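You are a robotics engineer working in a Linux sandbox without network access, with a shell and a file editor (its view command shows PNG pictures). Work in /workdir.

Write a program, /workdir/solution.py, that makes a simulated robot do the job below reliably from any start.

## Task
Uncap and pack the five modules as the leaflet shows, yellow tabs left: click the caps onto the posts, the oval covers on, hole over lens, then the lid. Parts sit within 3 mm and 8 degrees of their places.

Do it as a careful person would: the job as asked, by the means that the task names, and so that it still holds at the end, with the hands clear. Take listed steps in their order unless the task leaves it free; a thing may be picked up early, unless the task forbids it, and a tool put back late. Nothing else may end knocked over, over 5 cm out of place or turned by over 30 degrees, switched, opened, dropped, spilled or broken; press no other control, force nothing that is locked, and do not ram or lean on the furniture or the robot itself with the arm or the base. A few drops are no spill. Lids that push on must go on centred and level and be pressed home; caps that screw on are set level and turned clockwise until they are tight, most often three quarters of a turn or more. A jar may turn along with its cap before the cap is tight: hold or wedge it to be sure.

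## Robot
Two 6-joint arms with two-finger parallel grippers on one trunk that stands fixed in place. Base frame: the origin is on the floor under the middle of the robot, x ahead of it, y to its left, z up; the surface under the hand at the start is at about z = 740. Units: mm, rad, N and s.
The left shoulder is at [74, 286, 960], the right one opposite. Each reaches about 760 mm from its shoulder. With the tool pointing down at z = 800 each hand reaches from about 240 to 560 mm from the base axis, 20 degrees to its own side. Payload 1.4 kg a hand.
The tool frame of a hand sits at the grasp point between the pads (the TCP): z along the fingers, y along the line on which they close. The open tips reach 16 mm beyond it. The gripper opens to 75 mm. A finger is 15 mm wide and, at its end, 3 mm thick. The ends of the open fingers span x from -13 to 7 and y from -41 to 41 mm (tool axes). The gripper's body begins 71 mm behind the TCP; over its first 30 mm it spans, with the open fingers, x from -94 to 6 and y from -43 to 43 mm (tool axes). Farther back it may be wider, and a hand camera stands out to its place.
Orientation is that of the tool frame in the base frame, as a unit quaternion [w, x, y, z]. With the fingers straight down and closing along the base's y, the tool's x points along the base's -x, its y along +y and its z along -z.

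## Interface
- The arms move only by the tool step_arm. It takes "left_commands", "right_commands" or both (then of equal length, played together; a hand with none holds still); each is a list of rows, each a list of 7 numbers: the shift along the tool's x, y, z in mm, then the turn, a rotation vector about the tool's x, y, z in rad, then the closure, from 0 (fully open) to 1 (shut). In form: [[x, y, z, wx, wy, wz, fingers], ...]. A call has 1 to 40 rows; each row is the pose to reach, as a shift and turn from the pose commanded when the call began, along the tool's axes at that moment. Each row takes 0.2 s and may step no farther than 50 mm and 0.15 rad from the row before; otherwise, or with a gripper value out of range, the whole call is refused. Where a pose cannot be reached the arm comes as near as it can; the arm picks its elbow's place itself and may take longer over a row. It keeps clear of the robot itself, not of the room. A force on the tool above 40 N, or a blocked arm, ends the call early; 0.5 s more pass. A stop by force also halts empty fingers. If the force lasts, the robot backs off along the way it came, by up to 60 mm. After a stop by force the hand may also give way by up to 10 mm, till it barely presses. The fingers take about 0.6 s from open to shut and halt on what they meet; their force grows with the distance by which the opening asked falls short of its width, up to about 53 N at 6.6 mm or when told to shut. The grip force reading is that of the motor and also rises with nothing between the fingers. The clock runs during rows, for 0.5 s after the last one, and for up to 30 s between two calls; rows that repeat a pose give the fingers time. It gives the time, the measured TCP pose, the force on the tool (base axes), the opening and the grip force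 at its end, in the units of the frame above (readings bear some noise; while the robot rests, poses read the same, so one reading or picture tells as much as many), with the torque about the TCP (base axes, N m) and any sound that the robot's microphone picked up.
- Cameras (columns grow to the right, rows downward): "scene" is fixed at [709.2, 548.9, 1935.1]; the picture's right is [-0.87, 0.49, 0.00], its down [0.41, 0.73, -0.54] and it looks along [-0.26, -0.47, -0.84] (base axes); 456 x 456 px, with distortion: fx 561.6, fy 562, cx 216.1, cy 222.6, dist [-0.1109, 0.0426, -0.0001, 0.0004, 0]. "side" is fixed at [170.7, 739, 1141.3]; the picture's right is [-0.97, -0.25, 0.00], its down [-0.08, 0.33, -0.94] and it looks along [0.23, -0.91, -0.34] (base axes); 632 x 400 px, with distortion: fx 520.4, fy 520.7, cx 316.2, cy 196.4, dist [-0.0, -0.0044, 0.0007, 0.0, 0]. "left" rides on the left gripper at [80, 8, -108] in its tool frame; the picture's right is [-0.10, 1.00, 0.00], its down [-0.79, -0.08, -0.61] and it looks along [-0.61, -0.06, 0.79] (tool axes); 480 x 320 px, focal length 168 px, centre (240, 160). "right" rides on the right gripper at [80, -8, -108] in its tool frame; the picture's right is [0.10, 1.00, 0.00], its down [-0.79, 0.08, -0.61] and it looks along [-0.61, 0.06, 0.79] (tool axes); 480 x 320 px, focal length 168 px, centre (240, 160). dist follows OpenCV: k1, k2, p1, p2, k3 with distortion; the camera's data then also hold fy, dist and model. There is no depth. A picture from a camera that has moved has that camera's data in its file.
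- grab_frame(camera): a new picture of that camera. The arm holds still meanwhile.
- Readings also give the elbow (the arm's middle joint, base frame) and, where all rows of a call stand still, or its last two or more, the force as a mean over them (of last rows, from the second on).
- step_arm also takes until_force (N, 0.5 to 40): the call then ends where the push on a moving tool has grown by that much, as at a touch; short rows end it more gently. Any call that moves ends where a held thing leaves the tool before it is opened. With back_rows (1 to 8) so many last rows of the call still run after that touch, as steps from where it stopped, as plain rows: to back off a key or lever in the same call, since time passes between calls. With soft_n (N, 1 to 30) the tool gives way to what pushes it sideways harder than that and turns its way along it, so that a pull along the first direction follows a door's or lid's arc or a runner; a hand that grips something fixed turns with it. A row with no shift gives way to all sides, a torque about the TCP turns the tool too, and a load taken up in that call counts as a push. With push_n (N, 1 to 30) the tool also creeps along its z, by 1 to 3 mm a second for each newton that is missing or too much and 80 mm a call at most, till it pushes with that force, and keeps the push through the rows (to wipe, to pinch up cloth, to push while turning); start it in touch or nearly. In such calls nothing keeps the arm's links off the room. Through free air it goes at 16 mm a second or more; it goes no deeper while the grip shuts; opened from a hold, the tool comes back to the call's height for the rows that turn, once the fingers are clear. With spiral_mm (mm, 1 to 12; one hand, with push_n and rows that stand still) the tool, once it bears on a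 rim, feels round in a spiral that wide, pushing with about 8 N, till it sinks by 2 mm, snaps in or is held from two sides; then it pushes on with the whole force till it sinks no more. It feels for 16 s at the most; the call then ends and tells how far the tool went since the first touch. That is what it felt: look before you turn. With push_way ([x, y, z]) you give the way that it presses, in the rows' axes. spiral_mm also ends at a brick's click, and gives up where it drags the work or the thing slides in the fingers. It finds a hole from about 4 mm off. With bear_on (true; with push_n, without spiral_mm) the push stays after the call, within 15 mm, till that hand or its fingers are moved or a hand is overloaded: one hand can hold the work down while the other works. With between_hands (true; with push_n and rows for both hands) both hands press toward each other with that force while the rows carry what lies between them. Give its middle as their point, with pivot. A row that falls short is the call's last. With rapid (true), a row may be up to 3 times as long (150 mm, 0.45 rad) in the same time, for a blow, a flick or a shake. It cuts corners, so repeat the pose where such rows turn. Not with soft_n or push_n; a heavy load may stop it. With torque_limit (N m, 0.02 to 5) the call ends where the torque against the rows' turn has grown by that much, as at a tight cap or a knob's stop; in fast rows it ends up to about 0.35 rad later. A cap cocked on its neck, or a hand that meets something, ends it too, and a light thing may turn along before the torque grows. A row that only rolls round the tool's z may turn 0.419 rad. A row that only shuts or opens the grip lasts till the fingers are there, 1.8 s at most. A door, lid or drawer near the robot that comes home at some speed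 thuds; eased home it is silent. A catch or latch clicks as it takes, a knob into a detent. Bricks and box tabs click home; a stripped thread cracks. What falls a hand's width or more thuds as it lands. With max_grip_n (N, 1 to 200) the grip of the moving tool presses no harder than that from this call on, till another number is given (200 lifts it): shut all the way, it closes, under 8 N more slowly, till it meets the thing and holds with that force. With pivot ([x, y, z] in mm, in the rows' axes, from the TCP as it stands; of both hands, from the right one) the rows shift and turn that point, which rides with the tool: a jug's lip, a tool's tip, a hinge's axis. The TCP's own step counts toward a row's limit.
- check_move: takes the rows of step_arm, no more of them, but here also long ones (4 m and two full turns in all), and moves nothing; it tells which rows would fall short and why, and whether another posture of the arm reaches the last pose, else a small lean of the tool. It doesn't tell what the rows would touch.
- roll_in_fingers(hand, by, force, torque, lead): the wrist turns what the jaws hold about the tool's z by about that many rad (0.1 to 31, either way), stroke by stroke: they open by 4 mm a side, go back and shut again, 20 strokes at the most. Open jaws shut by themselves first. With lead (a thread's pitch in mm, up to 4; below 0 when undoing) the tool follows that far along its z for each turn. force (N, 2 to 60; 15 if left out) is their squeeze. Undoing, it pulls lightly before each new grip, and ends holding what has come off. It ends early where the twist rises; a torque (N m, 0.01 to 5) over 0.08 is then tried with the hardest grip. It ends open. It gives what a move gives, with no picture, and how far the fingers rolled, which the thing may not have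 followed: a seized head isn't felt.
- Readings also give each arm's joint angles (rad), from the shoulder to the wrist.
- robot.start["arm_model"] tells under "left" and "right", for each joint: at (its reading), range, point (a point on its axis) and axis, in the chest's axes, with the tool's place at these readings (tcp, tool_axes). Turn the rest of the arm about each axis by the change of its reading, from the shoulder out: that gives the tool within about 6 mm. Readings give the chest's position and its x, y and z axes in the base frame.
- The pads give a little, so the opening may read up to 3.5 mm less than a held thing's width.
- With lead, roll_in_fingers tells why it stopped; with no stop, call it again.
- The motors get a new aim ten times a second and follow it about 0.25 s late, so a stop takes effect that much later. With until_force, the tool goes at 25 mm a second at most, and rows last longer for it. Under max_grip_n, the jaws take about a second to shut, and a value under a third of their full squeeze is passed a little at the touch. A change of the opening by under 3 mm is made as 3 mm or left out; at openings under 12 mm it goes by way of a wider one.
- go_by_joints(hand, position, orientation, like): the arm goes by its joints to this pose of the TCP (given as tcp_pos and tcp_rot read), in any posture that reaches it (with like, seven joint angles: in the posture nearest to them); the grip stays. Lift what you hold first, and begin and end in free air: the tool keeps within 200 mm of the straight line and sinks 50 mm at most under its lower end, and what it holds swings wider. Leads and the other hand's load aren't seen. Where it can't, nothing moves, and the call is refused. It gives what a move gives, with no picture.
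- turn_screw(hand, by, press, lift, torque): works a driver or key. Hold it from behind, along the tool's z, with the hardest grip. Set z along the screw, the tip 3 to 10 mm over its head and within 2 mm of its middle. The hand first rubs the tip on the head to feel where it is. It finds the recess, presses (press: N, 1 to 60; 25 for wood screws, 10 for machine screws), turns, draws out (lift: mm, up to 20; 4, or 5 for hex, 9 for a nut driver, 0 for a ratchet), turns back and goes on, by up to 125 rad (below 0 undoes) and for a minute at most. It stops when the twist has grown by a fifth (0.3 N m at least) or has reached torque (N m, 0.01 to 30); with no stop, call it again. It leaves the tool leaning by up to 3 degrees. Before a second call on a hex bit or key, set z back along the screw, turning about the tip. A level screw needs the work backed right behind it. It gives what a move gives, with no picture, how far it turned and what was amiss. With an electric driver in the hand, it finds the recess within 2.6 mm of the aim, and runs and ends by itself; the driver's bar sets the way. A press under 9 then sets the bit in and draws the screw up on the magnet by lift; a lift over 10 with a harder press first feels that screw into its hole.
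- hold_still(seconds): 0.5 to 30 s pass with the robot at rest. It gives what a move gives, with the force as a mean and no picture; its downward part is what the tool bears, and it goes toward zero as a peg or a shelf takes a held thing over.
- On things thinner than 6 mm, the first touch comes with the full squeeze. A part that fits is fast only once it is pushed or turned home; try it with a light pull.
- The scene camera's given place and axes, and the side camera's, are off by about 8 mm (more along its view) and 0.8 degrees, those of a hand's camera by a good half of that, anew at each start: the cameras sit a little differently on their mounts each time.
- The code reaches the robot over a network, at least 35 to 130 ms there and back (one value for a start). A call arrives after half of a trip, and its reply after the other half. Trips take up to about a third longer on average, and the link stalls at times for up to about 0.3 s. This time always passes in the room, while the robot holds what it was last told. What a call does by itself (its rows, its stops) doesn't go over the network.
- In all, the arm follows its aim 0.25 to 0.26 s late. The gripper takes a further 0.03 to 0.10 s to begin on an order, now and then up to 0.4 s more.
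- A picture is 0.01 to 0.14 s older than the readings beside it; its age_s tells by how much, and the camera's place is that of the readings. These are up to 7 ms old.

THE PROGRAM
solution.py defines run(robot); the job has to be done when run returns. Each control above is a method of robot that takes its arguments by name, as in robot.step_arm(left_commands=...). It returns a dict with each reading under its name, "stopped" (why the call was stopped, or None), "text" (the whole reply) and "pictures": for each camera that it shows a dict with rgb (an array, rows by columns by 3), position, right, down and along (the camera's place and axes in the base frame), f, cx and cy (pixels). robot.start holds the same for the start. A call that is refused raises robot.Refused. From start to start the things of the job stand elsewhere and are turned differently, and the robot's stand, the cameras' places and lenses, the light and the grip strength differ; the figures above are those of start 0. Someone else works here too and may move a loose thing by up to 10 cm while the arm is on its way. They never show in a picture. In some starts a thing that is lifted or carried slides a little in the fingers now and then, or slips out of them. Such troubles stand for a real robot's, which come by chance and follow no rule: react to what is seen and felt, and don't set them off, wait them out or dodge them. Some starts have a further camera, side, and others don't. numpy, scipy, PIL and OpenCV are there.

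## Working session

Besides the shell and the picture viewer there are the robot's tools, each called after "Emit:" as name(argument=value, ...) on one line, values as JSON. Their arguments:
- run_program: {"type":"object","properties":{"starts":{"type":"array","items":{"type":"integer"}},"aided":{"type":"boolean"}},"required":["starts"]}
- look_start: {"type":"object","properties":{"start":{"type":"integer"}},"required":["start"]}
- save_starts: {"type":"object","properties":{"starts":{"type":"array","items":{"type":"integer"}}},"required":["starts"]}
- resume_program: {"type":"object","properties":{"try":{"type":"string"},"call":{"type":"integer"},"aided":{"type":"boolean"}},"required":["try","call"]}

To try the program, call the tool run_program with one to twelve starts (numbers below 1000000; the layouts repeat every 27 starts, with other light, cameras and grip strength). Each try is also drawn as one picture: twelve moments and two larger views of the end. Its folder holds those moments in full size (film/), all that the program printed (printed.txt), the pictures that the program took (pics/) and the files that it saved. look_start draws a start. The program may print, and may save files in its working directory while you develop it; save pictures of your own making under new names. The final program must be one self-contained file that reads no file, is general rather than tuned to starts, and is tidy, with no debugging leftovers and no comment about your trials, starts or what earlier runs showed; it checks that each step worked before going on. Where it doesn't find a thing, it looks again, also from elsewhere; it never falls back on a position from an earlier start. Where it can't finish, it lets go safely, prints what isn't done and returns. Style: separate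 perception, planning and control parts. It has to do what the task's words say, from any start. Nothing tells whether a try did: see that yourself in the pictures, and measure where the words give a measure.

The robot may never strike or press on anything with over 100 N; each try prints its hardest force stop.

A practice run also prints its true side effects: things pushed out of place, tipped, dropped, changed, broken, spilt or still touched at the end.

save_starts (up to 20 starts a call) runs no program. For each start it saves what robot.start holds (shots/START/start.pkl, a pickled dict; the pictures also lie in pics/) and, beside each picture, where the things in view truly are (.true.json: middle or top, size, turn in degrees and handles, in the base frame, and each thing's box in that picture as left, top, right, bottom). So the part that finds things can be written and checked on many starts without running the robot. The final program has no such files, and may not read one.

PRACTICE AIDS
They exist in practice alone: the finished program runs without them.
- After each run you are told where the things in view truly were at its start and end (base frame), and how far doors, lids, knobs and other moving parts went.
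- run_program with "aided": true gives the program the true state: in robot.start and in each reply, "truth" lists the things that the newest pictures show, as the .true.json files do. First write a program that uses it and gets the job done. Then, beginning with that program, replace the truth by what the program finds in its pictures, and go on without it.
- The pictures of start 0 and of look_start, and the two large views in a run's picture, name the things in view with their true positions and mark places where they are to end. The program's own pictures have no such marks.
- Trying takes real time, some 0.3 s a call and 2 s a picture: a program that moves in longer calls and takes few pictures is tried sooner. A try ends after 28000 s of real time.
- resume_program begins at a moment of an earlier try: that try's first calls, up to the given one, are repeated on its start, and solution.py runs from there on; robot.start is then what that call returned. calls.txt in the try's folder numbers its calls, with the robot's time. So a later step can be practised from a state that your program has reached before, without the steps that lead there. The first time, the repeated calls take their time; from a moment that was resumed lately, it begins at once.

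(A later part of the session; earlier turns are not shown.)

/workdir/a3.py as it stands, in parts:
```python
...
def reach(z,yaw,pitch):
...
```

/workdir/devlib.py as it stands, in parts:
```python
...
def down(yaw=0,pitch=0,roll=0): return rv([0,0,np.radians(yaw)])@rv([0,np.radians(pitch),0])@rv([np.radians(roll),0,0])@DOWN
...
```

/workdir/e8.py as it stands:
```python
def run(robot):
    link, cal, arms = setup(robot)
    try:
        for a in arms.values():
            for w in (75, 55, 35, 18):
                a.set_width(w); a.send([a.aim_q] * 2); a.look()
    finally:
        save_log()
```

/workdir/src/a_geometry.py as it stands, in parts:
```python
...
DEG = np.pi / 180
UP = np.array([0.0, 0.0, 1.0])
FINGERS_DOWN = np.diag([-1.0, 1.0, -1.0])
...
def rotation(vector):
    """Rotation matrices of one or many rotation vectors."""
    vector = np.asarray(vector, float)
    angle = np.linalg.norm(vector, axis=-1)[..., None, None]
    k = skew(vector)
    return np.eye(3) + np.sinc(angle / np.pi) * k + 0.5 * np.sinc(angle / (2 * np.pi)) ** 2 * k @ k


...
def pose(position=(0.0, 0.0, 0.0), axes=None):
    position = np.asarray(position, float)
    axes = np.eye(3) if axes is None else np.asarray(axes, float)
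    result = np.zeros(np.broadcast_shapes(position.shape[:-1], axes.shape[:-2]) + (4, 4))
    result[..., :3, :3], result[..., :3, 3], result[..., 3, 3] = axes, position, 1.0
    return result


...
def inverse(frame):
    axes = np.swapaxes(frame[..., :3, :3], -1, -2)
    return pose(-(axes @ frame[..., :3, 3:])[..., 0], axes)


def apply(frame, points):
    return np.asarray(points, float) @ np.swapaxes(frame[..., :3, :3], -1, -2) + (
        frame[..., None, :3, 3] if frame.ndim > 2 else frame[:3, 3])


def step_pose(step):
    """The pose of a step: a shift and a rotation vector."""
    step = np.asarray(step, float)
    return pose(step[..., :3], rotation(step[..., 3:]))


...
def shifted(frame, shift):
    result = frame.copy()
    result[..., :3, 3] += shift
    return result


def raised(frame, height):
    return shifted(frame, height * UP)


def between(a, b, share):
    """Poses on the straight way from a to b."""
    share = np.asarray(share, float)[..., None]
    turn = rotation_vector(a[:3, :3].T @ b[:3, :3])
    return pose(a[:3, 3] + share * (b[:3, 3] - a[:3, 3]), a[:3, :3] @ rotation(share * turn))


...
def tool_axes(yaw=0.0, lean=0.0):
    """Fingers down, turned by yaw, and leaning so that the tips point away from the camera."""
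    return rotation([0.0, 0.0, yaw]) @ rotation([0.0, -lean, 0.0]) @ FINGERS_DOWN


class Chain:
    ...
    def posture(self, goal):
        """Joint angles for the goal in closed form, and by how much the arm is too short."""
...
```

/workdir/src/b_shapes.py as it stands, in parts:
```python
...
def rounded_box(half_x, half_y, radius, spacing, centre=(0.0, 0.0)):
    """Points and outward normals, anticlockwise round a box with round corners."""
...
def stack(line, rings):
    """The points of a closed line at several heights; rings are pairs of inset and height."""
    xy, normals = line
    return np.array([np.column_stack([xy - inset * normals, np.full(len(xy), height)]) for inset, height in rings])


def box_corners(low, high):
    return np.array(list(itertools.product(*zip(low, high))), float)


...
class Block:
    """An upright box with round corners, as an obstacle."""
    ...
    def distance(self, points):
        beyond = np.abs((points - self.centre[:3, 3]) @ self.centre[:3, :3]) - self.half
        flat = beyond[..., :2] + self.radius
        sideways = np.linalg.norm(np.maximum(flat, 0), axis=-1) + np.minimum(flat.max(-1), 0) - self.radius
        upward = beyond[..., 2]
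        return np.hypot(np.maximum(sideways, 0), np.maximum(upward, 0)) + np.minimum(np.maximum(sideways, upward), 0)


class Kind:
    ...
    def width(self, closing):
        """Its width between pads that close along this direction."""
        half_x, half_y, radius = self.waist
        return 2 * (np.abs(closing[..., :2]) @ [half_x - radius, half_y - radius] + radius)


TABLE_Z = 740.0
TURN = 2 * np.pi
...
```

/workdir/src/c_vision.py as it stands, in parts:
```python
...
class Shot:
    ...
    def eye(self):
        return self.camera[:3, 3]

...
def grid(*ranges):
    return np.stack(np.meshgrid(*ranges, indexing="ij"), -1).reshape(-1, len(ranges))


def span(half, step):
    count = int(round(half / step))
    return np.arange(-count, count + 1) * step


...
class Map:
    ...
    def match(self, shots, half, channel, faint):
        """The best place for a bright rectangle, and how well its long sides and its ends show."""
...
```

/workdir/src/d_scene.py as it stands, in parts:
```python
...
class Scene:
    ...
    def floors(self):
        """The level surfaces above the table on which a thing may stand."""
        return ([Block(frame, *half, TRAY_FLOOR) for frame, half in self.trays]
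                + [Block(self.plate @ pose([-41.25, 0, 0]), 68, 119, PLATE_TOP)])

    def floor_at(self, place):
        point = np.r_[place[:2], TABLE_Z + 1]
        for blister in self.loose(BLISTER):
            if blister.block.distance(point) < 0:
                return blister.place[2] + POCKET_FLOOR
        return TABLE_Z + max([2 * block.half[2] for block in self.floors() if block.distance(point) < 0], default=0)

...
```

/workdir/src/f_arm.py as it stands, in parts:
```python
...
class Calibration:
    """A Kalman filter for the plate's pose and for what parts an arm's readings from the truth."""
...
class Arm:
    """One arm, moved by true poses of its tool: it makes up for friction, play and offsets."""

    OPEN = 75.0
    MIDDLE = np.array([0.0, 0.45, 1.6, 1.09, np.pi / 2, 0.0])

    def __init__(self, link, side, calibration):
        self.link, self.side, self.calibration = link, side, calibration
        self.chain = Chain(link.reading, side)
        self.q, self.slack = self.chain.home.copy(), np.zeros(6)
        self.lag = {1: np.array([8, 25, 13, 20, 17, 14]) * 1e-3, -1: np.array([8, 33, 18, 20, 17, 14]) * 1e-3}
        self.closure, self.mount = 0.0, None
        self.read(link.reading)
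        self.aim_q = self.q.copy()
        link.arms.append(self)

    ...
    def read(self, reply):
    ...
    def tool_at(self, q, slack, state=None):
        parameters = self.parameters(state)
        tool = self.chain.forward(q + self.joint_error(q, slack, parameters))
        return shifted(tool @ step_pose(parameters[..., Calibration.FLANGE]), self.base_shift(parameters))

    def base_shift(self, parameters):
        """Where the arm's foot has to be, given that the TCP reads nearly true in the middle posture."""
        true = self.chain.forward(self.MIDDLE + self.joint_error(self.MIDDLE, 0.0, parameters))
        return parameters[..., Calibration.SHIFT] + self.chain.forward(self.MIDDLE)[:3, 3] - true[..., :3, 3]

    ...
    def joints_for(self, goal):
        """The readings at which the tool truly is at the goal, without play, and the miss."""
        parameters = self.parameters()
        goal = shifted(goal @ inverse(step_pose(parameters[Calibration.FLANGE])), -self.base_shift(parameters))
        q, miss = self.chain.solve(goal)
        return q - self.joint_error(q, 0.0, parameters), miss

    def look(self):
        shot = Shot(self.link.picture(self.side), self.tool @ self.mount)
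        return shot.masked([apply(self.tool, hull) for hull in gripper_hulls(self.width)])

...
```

View /workdir/v/a.png

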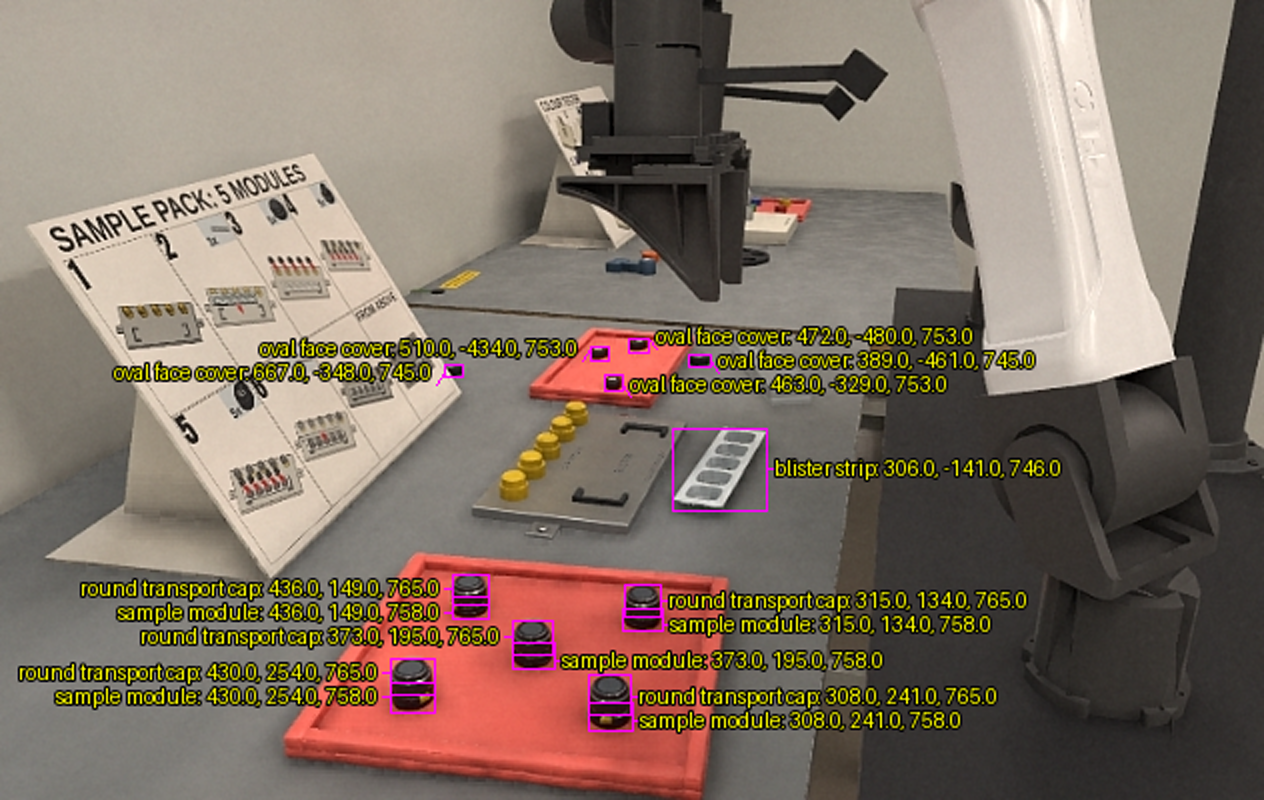

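```bash
cd /workdir && head -c 1500 runs/019_start24/dev.txt; echo; python - <<'EOF'
import re
for l in open('/workdir/runs/019_start24/dev.txt'):
    m=re.match(r'(-?\d+) (\d+) (-?\d+) (.*)',l)
    if m and m[3] in('0','-300'): print(m[1],m[2],m[3],m[4][:150])
EOF
```

```text
0 765 0 right hand would fall short: row 18, 19, 20 (row 18: the arm would meet the robot's body; short by 11.0 mm and 0.0 rad; no clear posture reaches the last pose from here)
0 765 -100 right hand would fall short: row 18, 19, 20 (row 18: the arm would meet the robot's body; short by 11.0 mm and 0.0 rad; no clear posture reaches the last pose from here)
0 765 -200 right hand would fall short: row 16, 17, 18, 19, 20 (row 16: the arm would meet the robot's body; short by 8.0 mm and 0.0 rad; no clear posture reaches the last pose from here)
0 765 -300 right hand would fall short: row 14, 15, 16, 17, 18, 19, 20 (row 14: the arm would meet the robot's body; short by 6.0 mm and 0.0 rad; no clear posture reaches the last pose from here)
0 765 -400 right hand would fall short: row 18, 19, 20 (row 18: the arm would meet the robot's body; short by 12.0 mm and 0.0 rad; no clear posture reaches the last pose from here)
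0 765 -480 right hand would fall short: row 18, 19, 20 (row 18: the arm would meet the robot's body; short by 12.0 mm and 0.0 rad; no clear posture reaches the last pose from here; it does with the tool turned by [0.367, 0.367, 0.0] rad about the base axes)
0 810 0 right hand would fall short: row 18, 19, 20 (row 18: the arm would meet the robot's body; short by 11.0 mm and 0.0 rad; no clear posture reaches the last pose from here)
0 810 -100 right hand would fall short: row 18, 19, 20 (row 18: the arm would meet the robot's body; short by 12.0 mm and 0.0 rad; no clear 
0 765 0 right hand would fall short: row 18, 19, 20 (row 18: the arm would meet the robot's body; short by 11.0 mm and 0.0 rad; no clear posture reaches the l
0 765 -300 right hand would fall short: row 14, 15, 16, 17, 18, 19, 20 (row 14: the arm would meet the robot's body; short by 6.0 mm and 0.0 rad; no clear postur
0 810 0 right hand would fall short: row 18, 19, 20 (row 18: the arm would meet the robot's body; short by 11.0 mm and 0.0 rad; no clear posture reaches the l
0 810 -300 right hand would fall short: row 12, 13, 14, 15, 16, 17, 18, 19, 20 (row 12: the arm would meet the robot's body; short by 5.0 mm and 0.0 rad; no clea
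0 860 0 right hand would fall short: row 18, 19, 20 (row 18: the arm would meet the robot's body; short by 11.0 mm and 0.0 rad; no clear posture reaches the l
0 860 -300 right hand would fall short: row 12, 13, 14, 15, 16, 17, 18, 19, 20 (row 12: the arm would meet the robot's body; short by 7.0 mm and 0.0 rad; no clea
0 920 0 every row is in reach
0 920 -300 right hand would fall short: row 16, 17, 18, 19, 20 (row 16: the arm would meet the robot's body; short by 13.0 mm and 0.0 rad; no clear posture reach
45 765 0 right hand would fall short: row 14, 15, 16, 17, 18, 19, 20 (row 14: the arm would meet the robot's body; short by 13.0 mm and 0.0 rad; no clear postu
45 765 -300 right hand would fall short: row 14, 15, 16, 17, 18, 19, 20 (row 14: the arm would meet the robot's body; short by 13.0 mm and 0.0 rad; no clear postu
45 810 0 right hand would fall short: row 14, 15, 16, 17, 18, 19, 20 (row 14: the arm would meet the robot's body; short by 10.0 mm and 0.0 rad; no clear postu
45 810 -300 right hand would fall short: row 14, 15, 16, 17, 18, 19, 20 (row 14: the arm would meet the robot's body; short by 10.0 mm and 0.0 rad; no clear postu
45 860 0 right hand would fall short: row 15, 16, 17, 18, 19, 20 (row 15: the arm would meet the robot's body; short by 9.0 mm and 0.0 rad; no clear posture re
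45 860 -300 right hand would fall short: row 15, 16, 17, 18, 19, 20 (row 15: the arm would meet the robot's body; short by 9.0 mm and 0.0 rad; no clear posture re
45 920 0 every row is in reach
45 920 -300 right hand would fall short: row 18, 19, 20 (row 18: the arm would meet the robot's body; short by 4.0 mm and 0.0 rad; no clear posture reaches the la
90 765 0 right hand would fall short: row 12, 13, 14, 15, 16, 17, 18, 19, 20 (row 12: the arm would meet the robot's body; short by 9.0 mm and 0.0 rad; no clea
90 765 -300 right hand would fall short: row 12, 13, 14, 15, 16, 17, 18, 19, 20 (row 12: the arm would meet the robot's body; short by 9.0 mm and 0.0 rad; no clea
90 810 0 right hand would fall short: row 12, 13, 14, 15, 16, 17, 18, 19, 20 (row 12: the arm would meet the robot's body; short by 5.0 mm and 0.0 rad; no clea
90 810 -300 right hand would fall short: row 12, 13, 14, 15, 16, 17, 18, 19, 20 (row 12: the arm would meet the robot's body; short by 5.0 mm and 0.0 rad; no clea
90 860 0 right hand would fall short: row 14, 15, 16, 17, 18, 19, 20 (row 14: the arm would meet the robot's body; short by 8.0 mm and 0.0 rad; no clear postur
90 860 -300 right hand would fall short: row 14, 15, 16, 17, 18, 19, 20 (row 14: the arm would meet the robot's body; short by 6.0 mm and 0.0 rad; no clear postur
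90 920 0 every row is in reach
90 920 -300 right hand would fall short: row 16, 17, 18, 19, 20 (row 16: the arm would meet the robot's body; short by 6.0 mm and 0.0 rad; no clear posture reache
-45 765 0 right hand would fall short: row 14, 15, 16, 17, 18, 19, 20 (row 14: the arm would meet the robot's body; short by 11.0 mm and 0.0 rad; no clear postu
-45 765 -300 right hand would fall short: row 14, 15, 16, 17, 18, 19, 20 (row 14: the arm would meet the robot's body; short by 11.0 mm and 0.0 rad; no clear postu
-45 810 0 right hand would fall short: row 14, 15, 16, 17, 18, 19, 20 (row 14: the arm would meet the robot's body; short by 10.0 mm and 0.0 rad; no clear postu
-45 810 -300 right hand would fall short: row 14, 15, 16, 17, 18, 19, 20 (row 14: the arm would meet the robot's body; short by 10.0 mm and 0.0 rad; no clear postu
-45 860 0 right hand would fall short: row 15, 16, 17, 18, 19, 20 (row 15: the arm would meet the robot's body; short by 9.0 mm and 0.0 rad; no clear posture re
-45 860 -300 right hand would fall short: row 15, 16, 17, 18, 19, 20 (row 15: the arm would meet the robot's body; short by 9.0 mm and 0.0 rad; no clear posture re
-45 920 0 every row is in reach
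-45 920 -300 right hand would fall short: row 19, 20 (row 19: the arm would meet the robot's body; short by 11.0 mm and 0.0 rad; no clear posture reaches the last 
-90 765 0 right hand would fall short: row 1, 2, 3, 4, 5, 6, 7, 8, 9, 10, 11, 12, 13, 14, 15, 16, 17, 18, 19, 20 (row 1: joint 6 at its end (1 is at the shoulde
-90 765 -300 right hand would fall short: row 12, 13, 14, 15, 16, 17, 18, 19, 20 (row 12: the arm would meet the robot's body; short by 7.0 mm and 0.0 rad; no clea
-90 810 0 right hand would fall short: row 1, 2, 3, 4, 5, 6, 7, 8, 9, 10, 11, 12, 13, 14, 15, 16, 17, 18, 19, 20 (row 1: joint 6 at its end (1 is at the shoulde
-90 810 -300 right hand would fall short: row 12, 13, 14, 15, 16, 17, 18, 19, 20 (row 12: the arm would meet the robot's body; short by 5.0 mm and 0.0 rad; no clea
-90 860 0 right hand would fall short: row 1, 2, 3, 4, 5, 6, 7, 8, 9, 10, 11, 12, 13, 14, 15, 16, 17, 18, 19, 20 (row 1: joint 6 at its end (1 is at the shoulde
-90 860 -300 right hand would fall short: row 14, 15, 16, 17, 18, 19, 20 (row 14: the arm would meet the robot's body; short by 6.0 mm and 0.0 rad; no clear postur
-90 920 0 right hand would fall short: row 1, 2, 3, 4, 5, 6, 7, 8, 9, 10, 11, 12, 13, 14, 15, 16, 17, 18, 19, 20 (row 1: joint 6 at its end (1 is at the shoulde
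-90 920 -300 right hand would fall short: row 16, 17, 18, 19, 20 (row 16: the arm would meet the robot's body; short by 8.0 mm and 0.0 rad; no clear posture reache
```

```bash
cd /workdir
cat > src/e_plan.py <<'EOF'


# ======================================================================================
# Planning: grasps, places and ways
# ======================================================================================

SAFE_Z = TABLE_Z + 50.0         # only the leaflet and the robot reach higher than this
ROBOT_BODY = [Block(pose([0, 0, 600]), 163, 700, 255)] + [Block(pose([60, y, 850]), 70, 70, 210, 70) for y in (-300, 300)]
TABLE = Block(pose([0, 0, TABLE_Z - 200]), 2000, 2000, 200)
FINGER_SECTIONS = [(16, -7, 2.0), (10, -12, 3.4), (2, -18, 4.6), (-8, -26, 6.2), (-18, -35, 9), (-30, -45, 14),
                   (-45, -58, 20), (-66, -94, 23)]       # z, x of the slanted edge, thickness
FINGER_POINTS = np.array([(x, side * y, z, side) for z, edge, thickness in FINGER_SECTIONS for side in (-1, 1)
                          for x in np.linspace(edge, 6.6, 3) for y in (0, thickness)])
BODY_POINTS = np.vstack([grid([-94, -44, 6], [-55, 0, 55], [-75, -110]), grid([-85, -5], [-40, 40], [-160, -210]),
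                         box_corners((72, -22, -134), (104, 22, -102))])
HAND_POINTS = np.vstack([FINGER_POINTS, np.column_stack([BODY_POINTS, np.zeros(len(BODY_POINTS))])])
TIP_CORNER = np.array([7.0, 0.0, 16.0])
FLIP = pose(axes=rotation([np.pi, 0, 0]))


class Trouble(Exception):
    """A step did not go as planned."""


def hand_points(tools, width):
    local = HAND_POINTS[:, :3] + np.multiply.outer(np.asarray(width, float) / 2, HAND_POINTS[:, 3])[..., None] * [0, 1, 0]
    return local @ np.swapaxes(tools[..., :3, :3], -1, -2) + tools[..., None, :3, 3]


def hand_blocks(arm):
    """The hand, and the wrist behind it, as obstacles for the other arm."""
    return [Block(arm.tool @ pose([-12, 0, -20]), 19, arm.width / 2 + 8, 36),
            Block(arm.tool @ pose([-44, 0, -250]), 52, 55, 230), Block(arm.tool @ pose([55, 0, -136]), 50, 22, 36)]


def top_grasp(yaw, lean, low, along=0.0):
    """The tool's pose in the frame of a thing that it takes from above, tips down to the height low."""
    axes = tool_axes(yaw, lean)
    behind = 7.0 * (1 - lean / (45 * DEG))
    return pose(np.array([along - behind * np.cos(yaw), -behind * np.sin(yaw), low]) - axes @ TIP_CORNER, axes)


def under_grasp(yaw, lean, height):
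    """The tool's pose in the frame of a thing that it takes from below, the middle of its tips at this height."""
    return pose([0, 0, height]) @ FLIP @ pose(axes=tool_axes(yaw, lean)) @ pose([0, 0, -14])


class Grasps:
    """Ways to hold a thing: the tool's poses in its frame, the openings before and after, and costs."""

    def __init__(self, grips, widths, gaps, costs):
        self.grips, self.widths, self.gaps, self.costs = grips, widths, gaps, costs

    def __getitem__(self, index):
        return Grasps(self.grips[index], self.widths[index], self.gaps[index], self.costs[index])

    @property
    def openings(self):
        return self.widths + 2 * self.gaps

    @classmethod
    def of(cls, kind):
        leans = np.arange(0, kind.steepest, 7.5 * DEG)
        yaws, offsets = ([0, np.pi], span(50, 12.5)) if kind.long else (np.arange(24) * 15 * DEG, [0])
        yaw, lean, along, gap = grid(yaws, leans, offsets, [6.0, 3.5]).T
        grips = np.array([top_grasp(y, l, kind.low, a) for y, l, a in zip(yaw, lean, along)])
        askew = (kind.waist[0] != kind.waist[1]) * (0.4 * np.abs(np.sin(yaw)) + 0.4 * np.abs(np.sin(2 * yaw)))
        costs = 1.5 * (lean / (45 * DEG)) ** 2 + (along / 50) ** 2 + askew + 0.5 * (gap < 6)
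        return cls(grips, kind.width(grips[:, :3, 1]), gap, costs)

    @classmethod
    def held(cls, arm):
        grip = inverse(arm.load_pose)[None]
        return cls(grip, arm.load.kind.width(grip[:, :3, 1]), np.array([3.5]), np.zeros(1))


class Carry:
    """A plan to carry a thing: the arm, its grasp, and the pose in which the thing is set down."""

    def __init__(self, cost=np.inf, arm=None, grasp=None, goal=None, final=False):
        self.cost, self.arm, self.grasp, self.goal, self.final = cost, arm, grasp, goal, final


def equal_poses(kind, frame):
    """The poses in which a thing is as good as in this one."""
    return frame @ pose(axes=rotation(np.arange(0, TURN - 0.01, kind.period or 15 * DEG)[:, None] * UP))


class Planner:
    def __init__(self, scene, arms):
        self.scene, self.arms = scene, arms

    def other(self, arm):
        return self.arms[arm is self.arms[0]]

    # ---- costs

    @staticmethod
    def strain(arm, tools):
        """Zero for a pose that is easy to reach, infinite for one that is not within reach."""
        q, short = arm.rough_joints(tools)
        margin = arm.chain.margin(q)
        return np.where((short > 0) | (margin < 0.08), np.inf, 4 * np.maximum(0.4 - margin, 0))

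    @staticmethod
    def gaps(tools, width, blocks):
        """For each block and each pose, the distance between the hand and that block."""
        points = hand_points(tools, width)
        gaps = np.full((len(blocks), len(tools)), 99.0)
        for k, block in enumerate(blocks):
            near = block.distance(tools[:, :3, 3]) < 250
            gaps[k, near] = block.distance(points[near]).min(-1)
        return gaps

    def crowding(self, tools, width, thing, floor):
        """The cost of the hand's nearness to anything but the thing and the floor that it stands on."""
        higher = [block for block in self.scene.floors() if TABLE_Z + 2 * block.half[2] > floor + 3]
        gaps = self.gaps(tools, width, self.scene.blocks([thing]) + higher + ROBOT_BODY)
        body = apply(tools, BODY_POINTS)
        headroom = np.min([block.distance(body).min(-1) for block in self.scene.blocks([thing]) + [TABLE]], axis=0)
        cost = (np.maximum(1 - gaps / 5, 0) ** 2).sum(0) * 2.5 + np.maximum(1 - headroom / 20, 0) ** 2 * 3
        return np.where((gaps.min(0) < -2) | (headroom < 2), np.inf, cost)

    def take_costs(self, arm, thing, grasps):
        tools = thing.level @ grasps.grips
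        costs = grasps.costs + np.maximum(self.strain(arm, tools), self.strain(arm, raised(tools, 45)))
        fair = np.isfinite(costs)
        costs[fair] += self.crowding(tools[fair], grasps.openings[fair], thing, thing.place[2])
        return costs

    def put_costs(self, arm, thing, grasps, goals):
        """For each grasp, the cost of setting the thing down in the best of the goals, and that goal."""
        tools = goals @ grasps.grips[:, None]
        costs = np.maximum(self.strain(arm, tools), self.strain(arm, raised(tools, 45)))
        beyond = costs > np.sort(costs, axis=1)[:, [min(len(goals) - 1, 7)]]
        fair = np.isfinite(costs) & ~beyond
        widths = np.broadcast_to(grasps.widths[:, None] + 7, costs.shape)
        costs[beyond] = np.inf
        costs[fair] += self.crowding(tools[fair], widths[fair], thing, goals[0, 2, 3])
        return costs.min(1), goals[costs.argmin(1)]

    # ---- carrying

    def free_spots(self, thing):
        """Poses on the table or in a tray with room all round."""
        half_x, half_y, _ = thing.kind.size
        yaws = np.arange(0, thing.kind.period or 0.01, 15 * DEG) if thing.kind.long else [0]
        spots = step_pose(grid(np.arange(255, 540, 20.0), span(400, 20), [TABLE_Z + 9], [0], [0], yaws))
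        outline = apply(spots, stack(rounded_box(half_x, half_y, 0, 8.0), [(0, 0)])[0])
        room = np.min([block.distance(outline * [1, 1, 0] + [0, 0, z]).min(-1) for z in (TABLE_Z + 3, TABLE_Z + 10)
                       for block in self.scene.blocks([thing]) + self.scene.floors()[-1:]], axis=0)
        spots = spots[(room > 16) & (outline[..., 0].min(-1) > 235)]
        spots[:, 2, 3] = [self.scene.floor_at(place) for place in spots[:, :3, 3]]
        return spots, 0.5 * np.maximum(1 - room[(room > 16) & (outline[..., 0].min(-1) > 235)] / 32, 0)

    def takings(self, thing):
        """The arms that can take the thing, or the one that has it, with their grasps and costs."""
        for arm in self.arms:
            if arm.load is thing:
                return [(arm, Grasps.held(arm), np.zeros(1))]
        grasps = Grasps.of(thing.kind)
        options = [(arm, self.take_costs(arm, thing, grasps)) for arm in self.arms if arm.load is None]
        return [(arm, grasps[np.isfinite(costs)], costs[np.isfinite(costs)]) for arm, costs in options if np.isfinite(costs).any()]

    def direct(self, thing, seat, takings):
        best = Carry()
        for arm, grasps, costs in takings:
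            more, goals = self.put_costs(arm, thing, grasps, equal_poses(thing.kind, seat))
            k = (costs + more).argmin()
            if costs[k] + more[k] < best.cost:
                best = Carry(costs[k] + more[k], arm, grasps[k], goals[k], True)
        return best

    def relay(self, thing, seat, takings):
        """Set the thing down on a free spot, from where it is easy to bring to its seat."""
        spots, narrow = self.free_spots(thing)
        chosen = np.argsort(narrow + np.linalg.norm(spots[:, :3, 3] - seat[:3, 3], axis=1) / 400)[:60]
        turns = np.array([0, np.pi]) if thing.kind.long else np.arange(0, TURN, 20 * DEG)
        frames = (spots[chosen, None] @ pose(axes=rotation(turns[:, None] * UP))).reshape(-1, 4, 4)
        grasps, onward = Grasps.of(thing.kind), np.full(len(frames), 12.0)
        grasps = grasps[grasps.gaps > 5]
        for arm in self.arms:
            costs = grasps.costs + self.put_costs(arm, thing, grasps, equal_poses(thing.kind, seat))[0]
            good = np.argsort(costs)[:24]
            onward = np.minimum(onward, (costs[good] + self.strain(arm, frames[:, None] @ grasps.grips[good])).min(1))
        onward += np.repeat(narrow[chosen] + np.arange(len(chosen)) / 200, len(turns))
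        best = Carry()
        for arm, grasps, costs in takings:
            good = np.argsort(costs)[:24]
            total = onward[:, None] + costs[good] + self.strain(arm, frames[:, None] @ grasps.grips[good])
            spot, k = np.unravel_index(np.argsort(total, axis=None)[:200], total.shape)
            total = total[spot, k] + self.crowding(frames[spot] @ grasps.grips[good[k]], grasps.widths[good[k]] + 7, thing, TABLE_Z)
            n = total.argmin()
            if total[n] < best.cost:
                best = Carry(total[n], arm, grasps[good[k[n]]], frames[spot[n]])
        return best

    def carry(self, thing, seat):
        """The next leg of the thing's way to its seat."""
        takings = self.takings(thing)
        plan = self.direct(thing, seat, takings)
        if plan.cost > 4.0:
            detour = self.relay(thing, seat, takings)
            plan = detour if detour.cost + 2.5 < plan.cost else plan
        return plan

    def meeting(self, holder, takes):
        """Where in the air the other hand can best take the holder's load: its pose and which grip."""
        taker, upright = self.other(holder), inverse(holder.load_pose)[2, 2] < 0
        toward = holder.chain.mirror * (1 if upright else -1)
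        x, bearing, tilt, spin = grid([340, 380], span(40 * DEG, 10 * DEG), np.arange(55, 100, 7.5) * DEG,
                                      np.arange(0, TURN, 10 * DEG)).T
        axes = rotation(np.outer(bearing, UP)) @ rotation(np.outer(-toward * tilt, [1, 0, 0])) @ rotation(np.outer(spin, UP))
        frames = pose(np.column_stack([x, 0 * x, 860 + 0 * x]), axes)
        held = self.strain(holder, frames @ inverse(holder.load_pose))
        frames, held = frames[np.isfinite(held)], held[np.isfinite(held)]
        back = pose([0, 0, -60 if upright else 60])
        total = held[:, None] + takes.costs + np.maximum(self.strain(taker, frames[:, None] @ takes.grips),
                                                         self.strain(taker, frames[:, None] @ back @ takes.grips))
        place, k = np.unravel_index(np.argsort(total, axis=None)[:200], total.shape)
        total, blocks = total[place, k], self.scene.blocks([holder.load]) + [TABLE] + ROBOT_BODY
        for tools in (frames[place] @ inverse(holder.load_pose), frames[place] @ takes.grips[k], frames[place] @ back @ takes.grips[k]):
            total += 4 * np.maximum(1 - self.gaps(tools, 45.0, blocks).min(0) / 30, 0) ** 2
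        if not len(total) or total.min() > 8:
            raise Trouble("the hands find no place to meet")
        return frames[place[total.argmin()]], takes[k[total.argmin()]]

    # ---- looking

    def view(self, arm, target, distance, turn=0.0, lean=0.0, off=16 * DEG):
        """A tool pose from which the camera sees the target, as near to the wishes as may be, or None."""
        turns, leans = grid(span(90 * DEG, 15 * DEG), np.arange(-20, 51, 5) * DEG).T
        bearing = np.arctan2(*(target - arm.chain.base)[1::-1])
        tilt = rotation(np.outer(leans, [np.sin(bearing), -np.cos(bearing), 0]))
        axes = tilt @ rotation(np.outer(bearing + turns, UP)) @ FINGERS_DOWN
        tools = pose(target - distance * axes @ [-np.sin(off), 0, np.cos(off)] - axes @ arm.mount[:3, 3], axes)
        costs = self.strain(arm, tools) + np.abs(turns - turn) + 2 * np.abs(leans - lean)
        blocks = self.scene.blocks([arm.load]) + ROBOT_BODY + hand_blocks(self.other(arm))
        costs[(self.gaps(tools, arm.width, blocks).min(0) < 20) | (hand_points(tools, arm.width)[..., 2].min(-1) < SAFE_Z - 10)] = np.inf
        return tools[costs.argmin()] if np.isfinite(costs.min()) else None

    # ---- ways

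    def lowest(self, arm, tools):
        points = hand_points(tools, arm.width)[..., 2].min(-1)
        return points if arm.load is None else np.minimum(points, apply(tools @ arm.load_pose, arm.load.kind.shape.corners)[..., 2].min(-1) - 8)

    def aloft(self, arm, tools):
        return shifted(tools, np.maximum(SAFE_Z - self.lowest(arm, tools), 0)[..., None] * UP)

    def route(self, arm, goal):
        """Postures that take the hand up, across and down to the goal, clear of everything."""
        here, there = self.aloft(arm, arm.tool), self.aloft(arm, goal)
        first, last = arm.joints_for(here)[0], arm.joints_for(there)[0]
        blocks = self.scene.blocks(self.scene.things) + ROBOT_BODY + hand_blocks(self.other(arm))
        enough = min(15.0, self.gaps(np.array([here, there]), arm.width, blocks).min() - 1)
        detours = [[]] + [[arm.joints_for(arm.station(bearing, radius, height))[0] * [1, 1, 1, 1, 1, 0] + share * np.eye(6)[5]
                           for bearing, share in stops]
                          for radius, height in ((330, 860), (280, 950))
                          for stops in ([((first[0] + last[0]) / 2, (first[5] + last[5]) / 2)], [(first[0], first[5])],
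                                        [(last[0], last[5])], [(first[0], first[5]), (last[0], last[5])])]
        best, widest = None, -np.inf
        for stops in detours:
            knots = [first, *stops, last]
            path = np.vstack([np.linspace(a, b, int(np.abs(b - a).max() / 0.09) + 2)[1:] for a, b in zip(knots[:-1], knots[1:])])
            tools = arm.tool_at(path, 0.0)
            sagging = self.lowest(arm, tools) < SAFE_Z - 1
            tools = self.aloft(arm, tools)
            path[sagging] = arm.joints_for(tools[sagging])[0] if sagging.any() else path[sagging]
            gap = self.gaps(tools, arm.width, blocks).min()
            if gap > widest:
                best, widest = path, gap
            if gap >= enough:
                break
        ends = [arm.joints_for(between(a, b, np.linspace(0, 1, int(abs(b[2, 3] - a[2, 3]) / 20) + 2)[1:]))[0]
                for a, b in ((arm.tool, here), (there, goal))]
        return np.vstack([ends[0], best, ends[1]])
EOF
python - <<'EOF'
import re
s=open('/workdir/src/f_arm.py').read()
s=s.replace("""        self.closure, self.mount = 0.0, None
""","""        self.closure, self.mount = 0.0, None
        self.load, self.load_pose = None, None
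""")
s=s.replace("""    def look(self):
""","""    def rough_joints(self, goals):
        parameters = self.parameters()
        q, short = self.chain.posture(shifted(goals, -self.base_shift(parameters)))
        return q - parameters[Calibration.OFFSET], short

    def station(self, first_joint, radius, height):
        \"\"\"A tool pose with the fingers down, straight ahead of the first joint at this angle.\"\"\"
        bearing = -self.chain.mirror * first_joint
        return pose([*(self.chain.base[:2] + radius * np.array([np.cos(bearing), np.sin(bearing)])), height], tool_axes(bearing))

    def force_lead(self, force, point):
        \"\"\"How far the joints' commands have to be ahead to push with this force at this point.\"\"\"
        tool, points, axes = self.chain.frames(self.q)
        return np.cross(axes, apply(tool @ inverse(self.tool), point) - points) @ force / self.STIFFNESS

    def look(self):
""")
s=s.replace("""    MIDDLE = np.array([0.0, 0.45, 1.6, 1.09, np.pi / 2, 0.0])
""","""    MIDDLE = np.array([0.0, 0.45, 1.6, 1.09, np.pi / 2, 0.0])
    STIFFNESS = np.array([80e3, 80e3, 80e3, 10e3, 10e3, 10e3])      # N mm per rad
""")
open('/workdir/src/f_arm.py','w').write(s)
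EOF
grep -n "force_lead" -B3 -A12 e8.py e7.py e6.py | head -120
```

```text
e7.py-18-        L.move(raised(seat() @ gc, 0), speed=15); dbg('off', off(), wrench(L))
e7.py-19-        base = L.aim_q.copy()
e7.py-20-        for f in (2, 4, 7, 10, 14, 18, 22, 10, 0):
e7.py:21:            r = L.send(L.spaced([base + force_lead(L, [0, 0, -f], seat()[:3, 3])] * 3))
e7.py-22-            dbg(f, 'off', off(), 'lag', ((L.aim_q - L.q) * 1e3).round(), 'tau', L.chain.jacobian(L.q)[1].T @ wrench(L) / 1e3, L.force)
e7.py-23-            if f in (4, 22, 0): L.look()
e7.py-24-            if r['stopped']: break
e7.py-25-        checkpoint(link, gc=gc, yaw=yaw, **v)
e7.py-26-        L.set_width(36); L.look(); L.move(raised(L.tool, 30)); L.look()
e7.py-27-        checkpoint(link, gc=gc, yaw=yaw, **v)
e7.py-28-    finally:
e7.py-29-        save_log()
```

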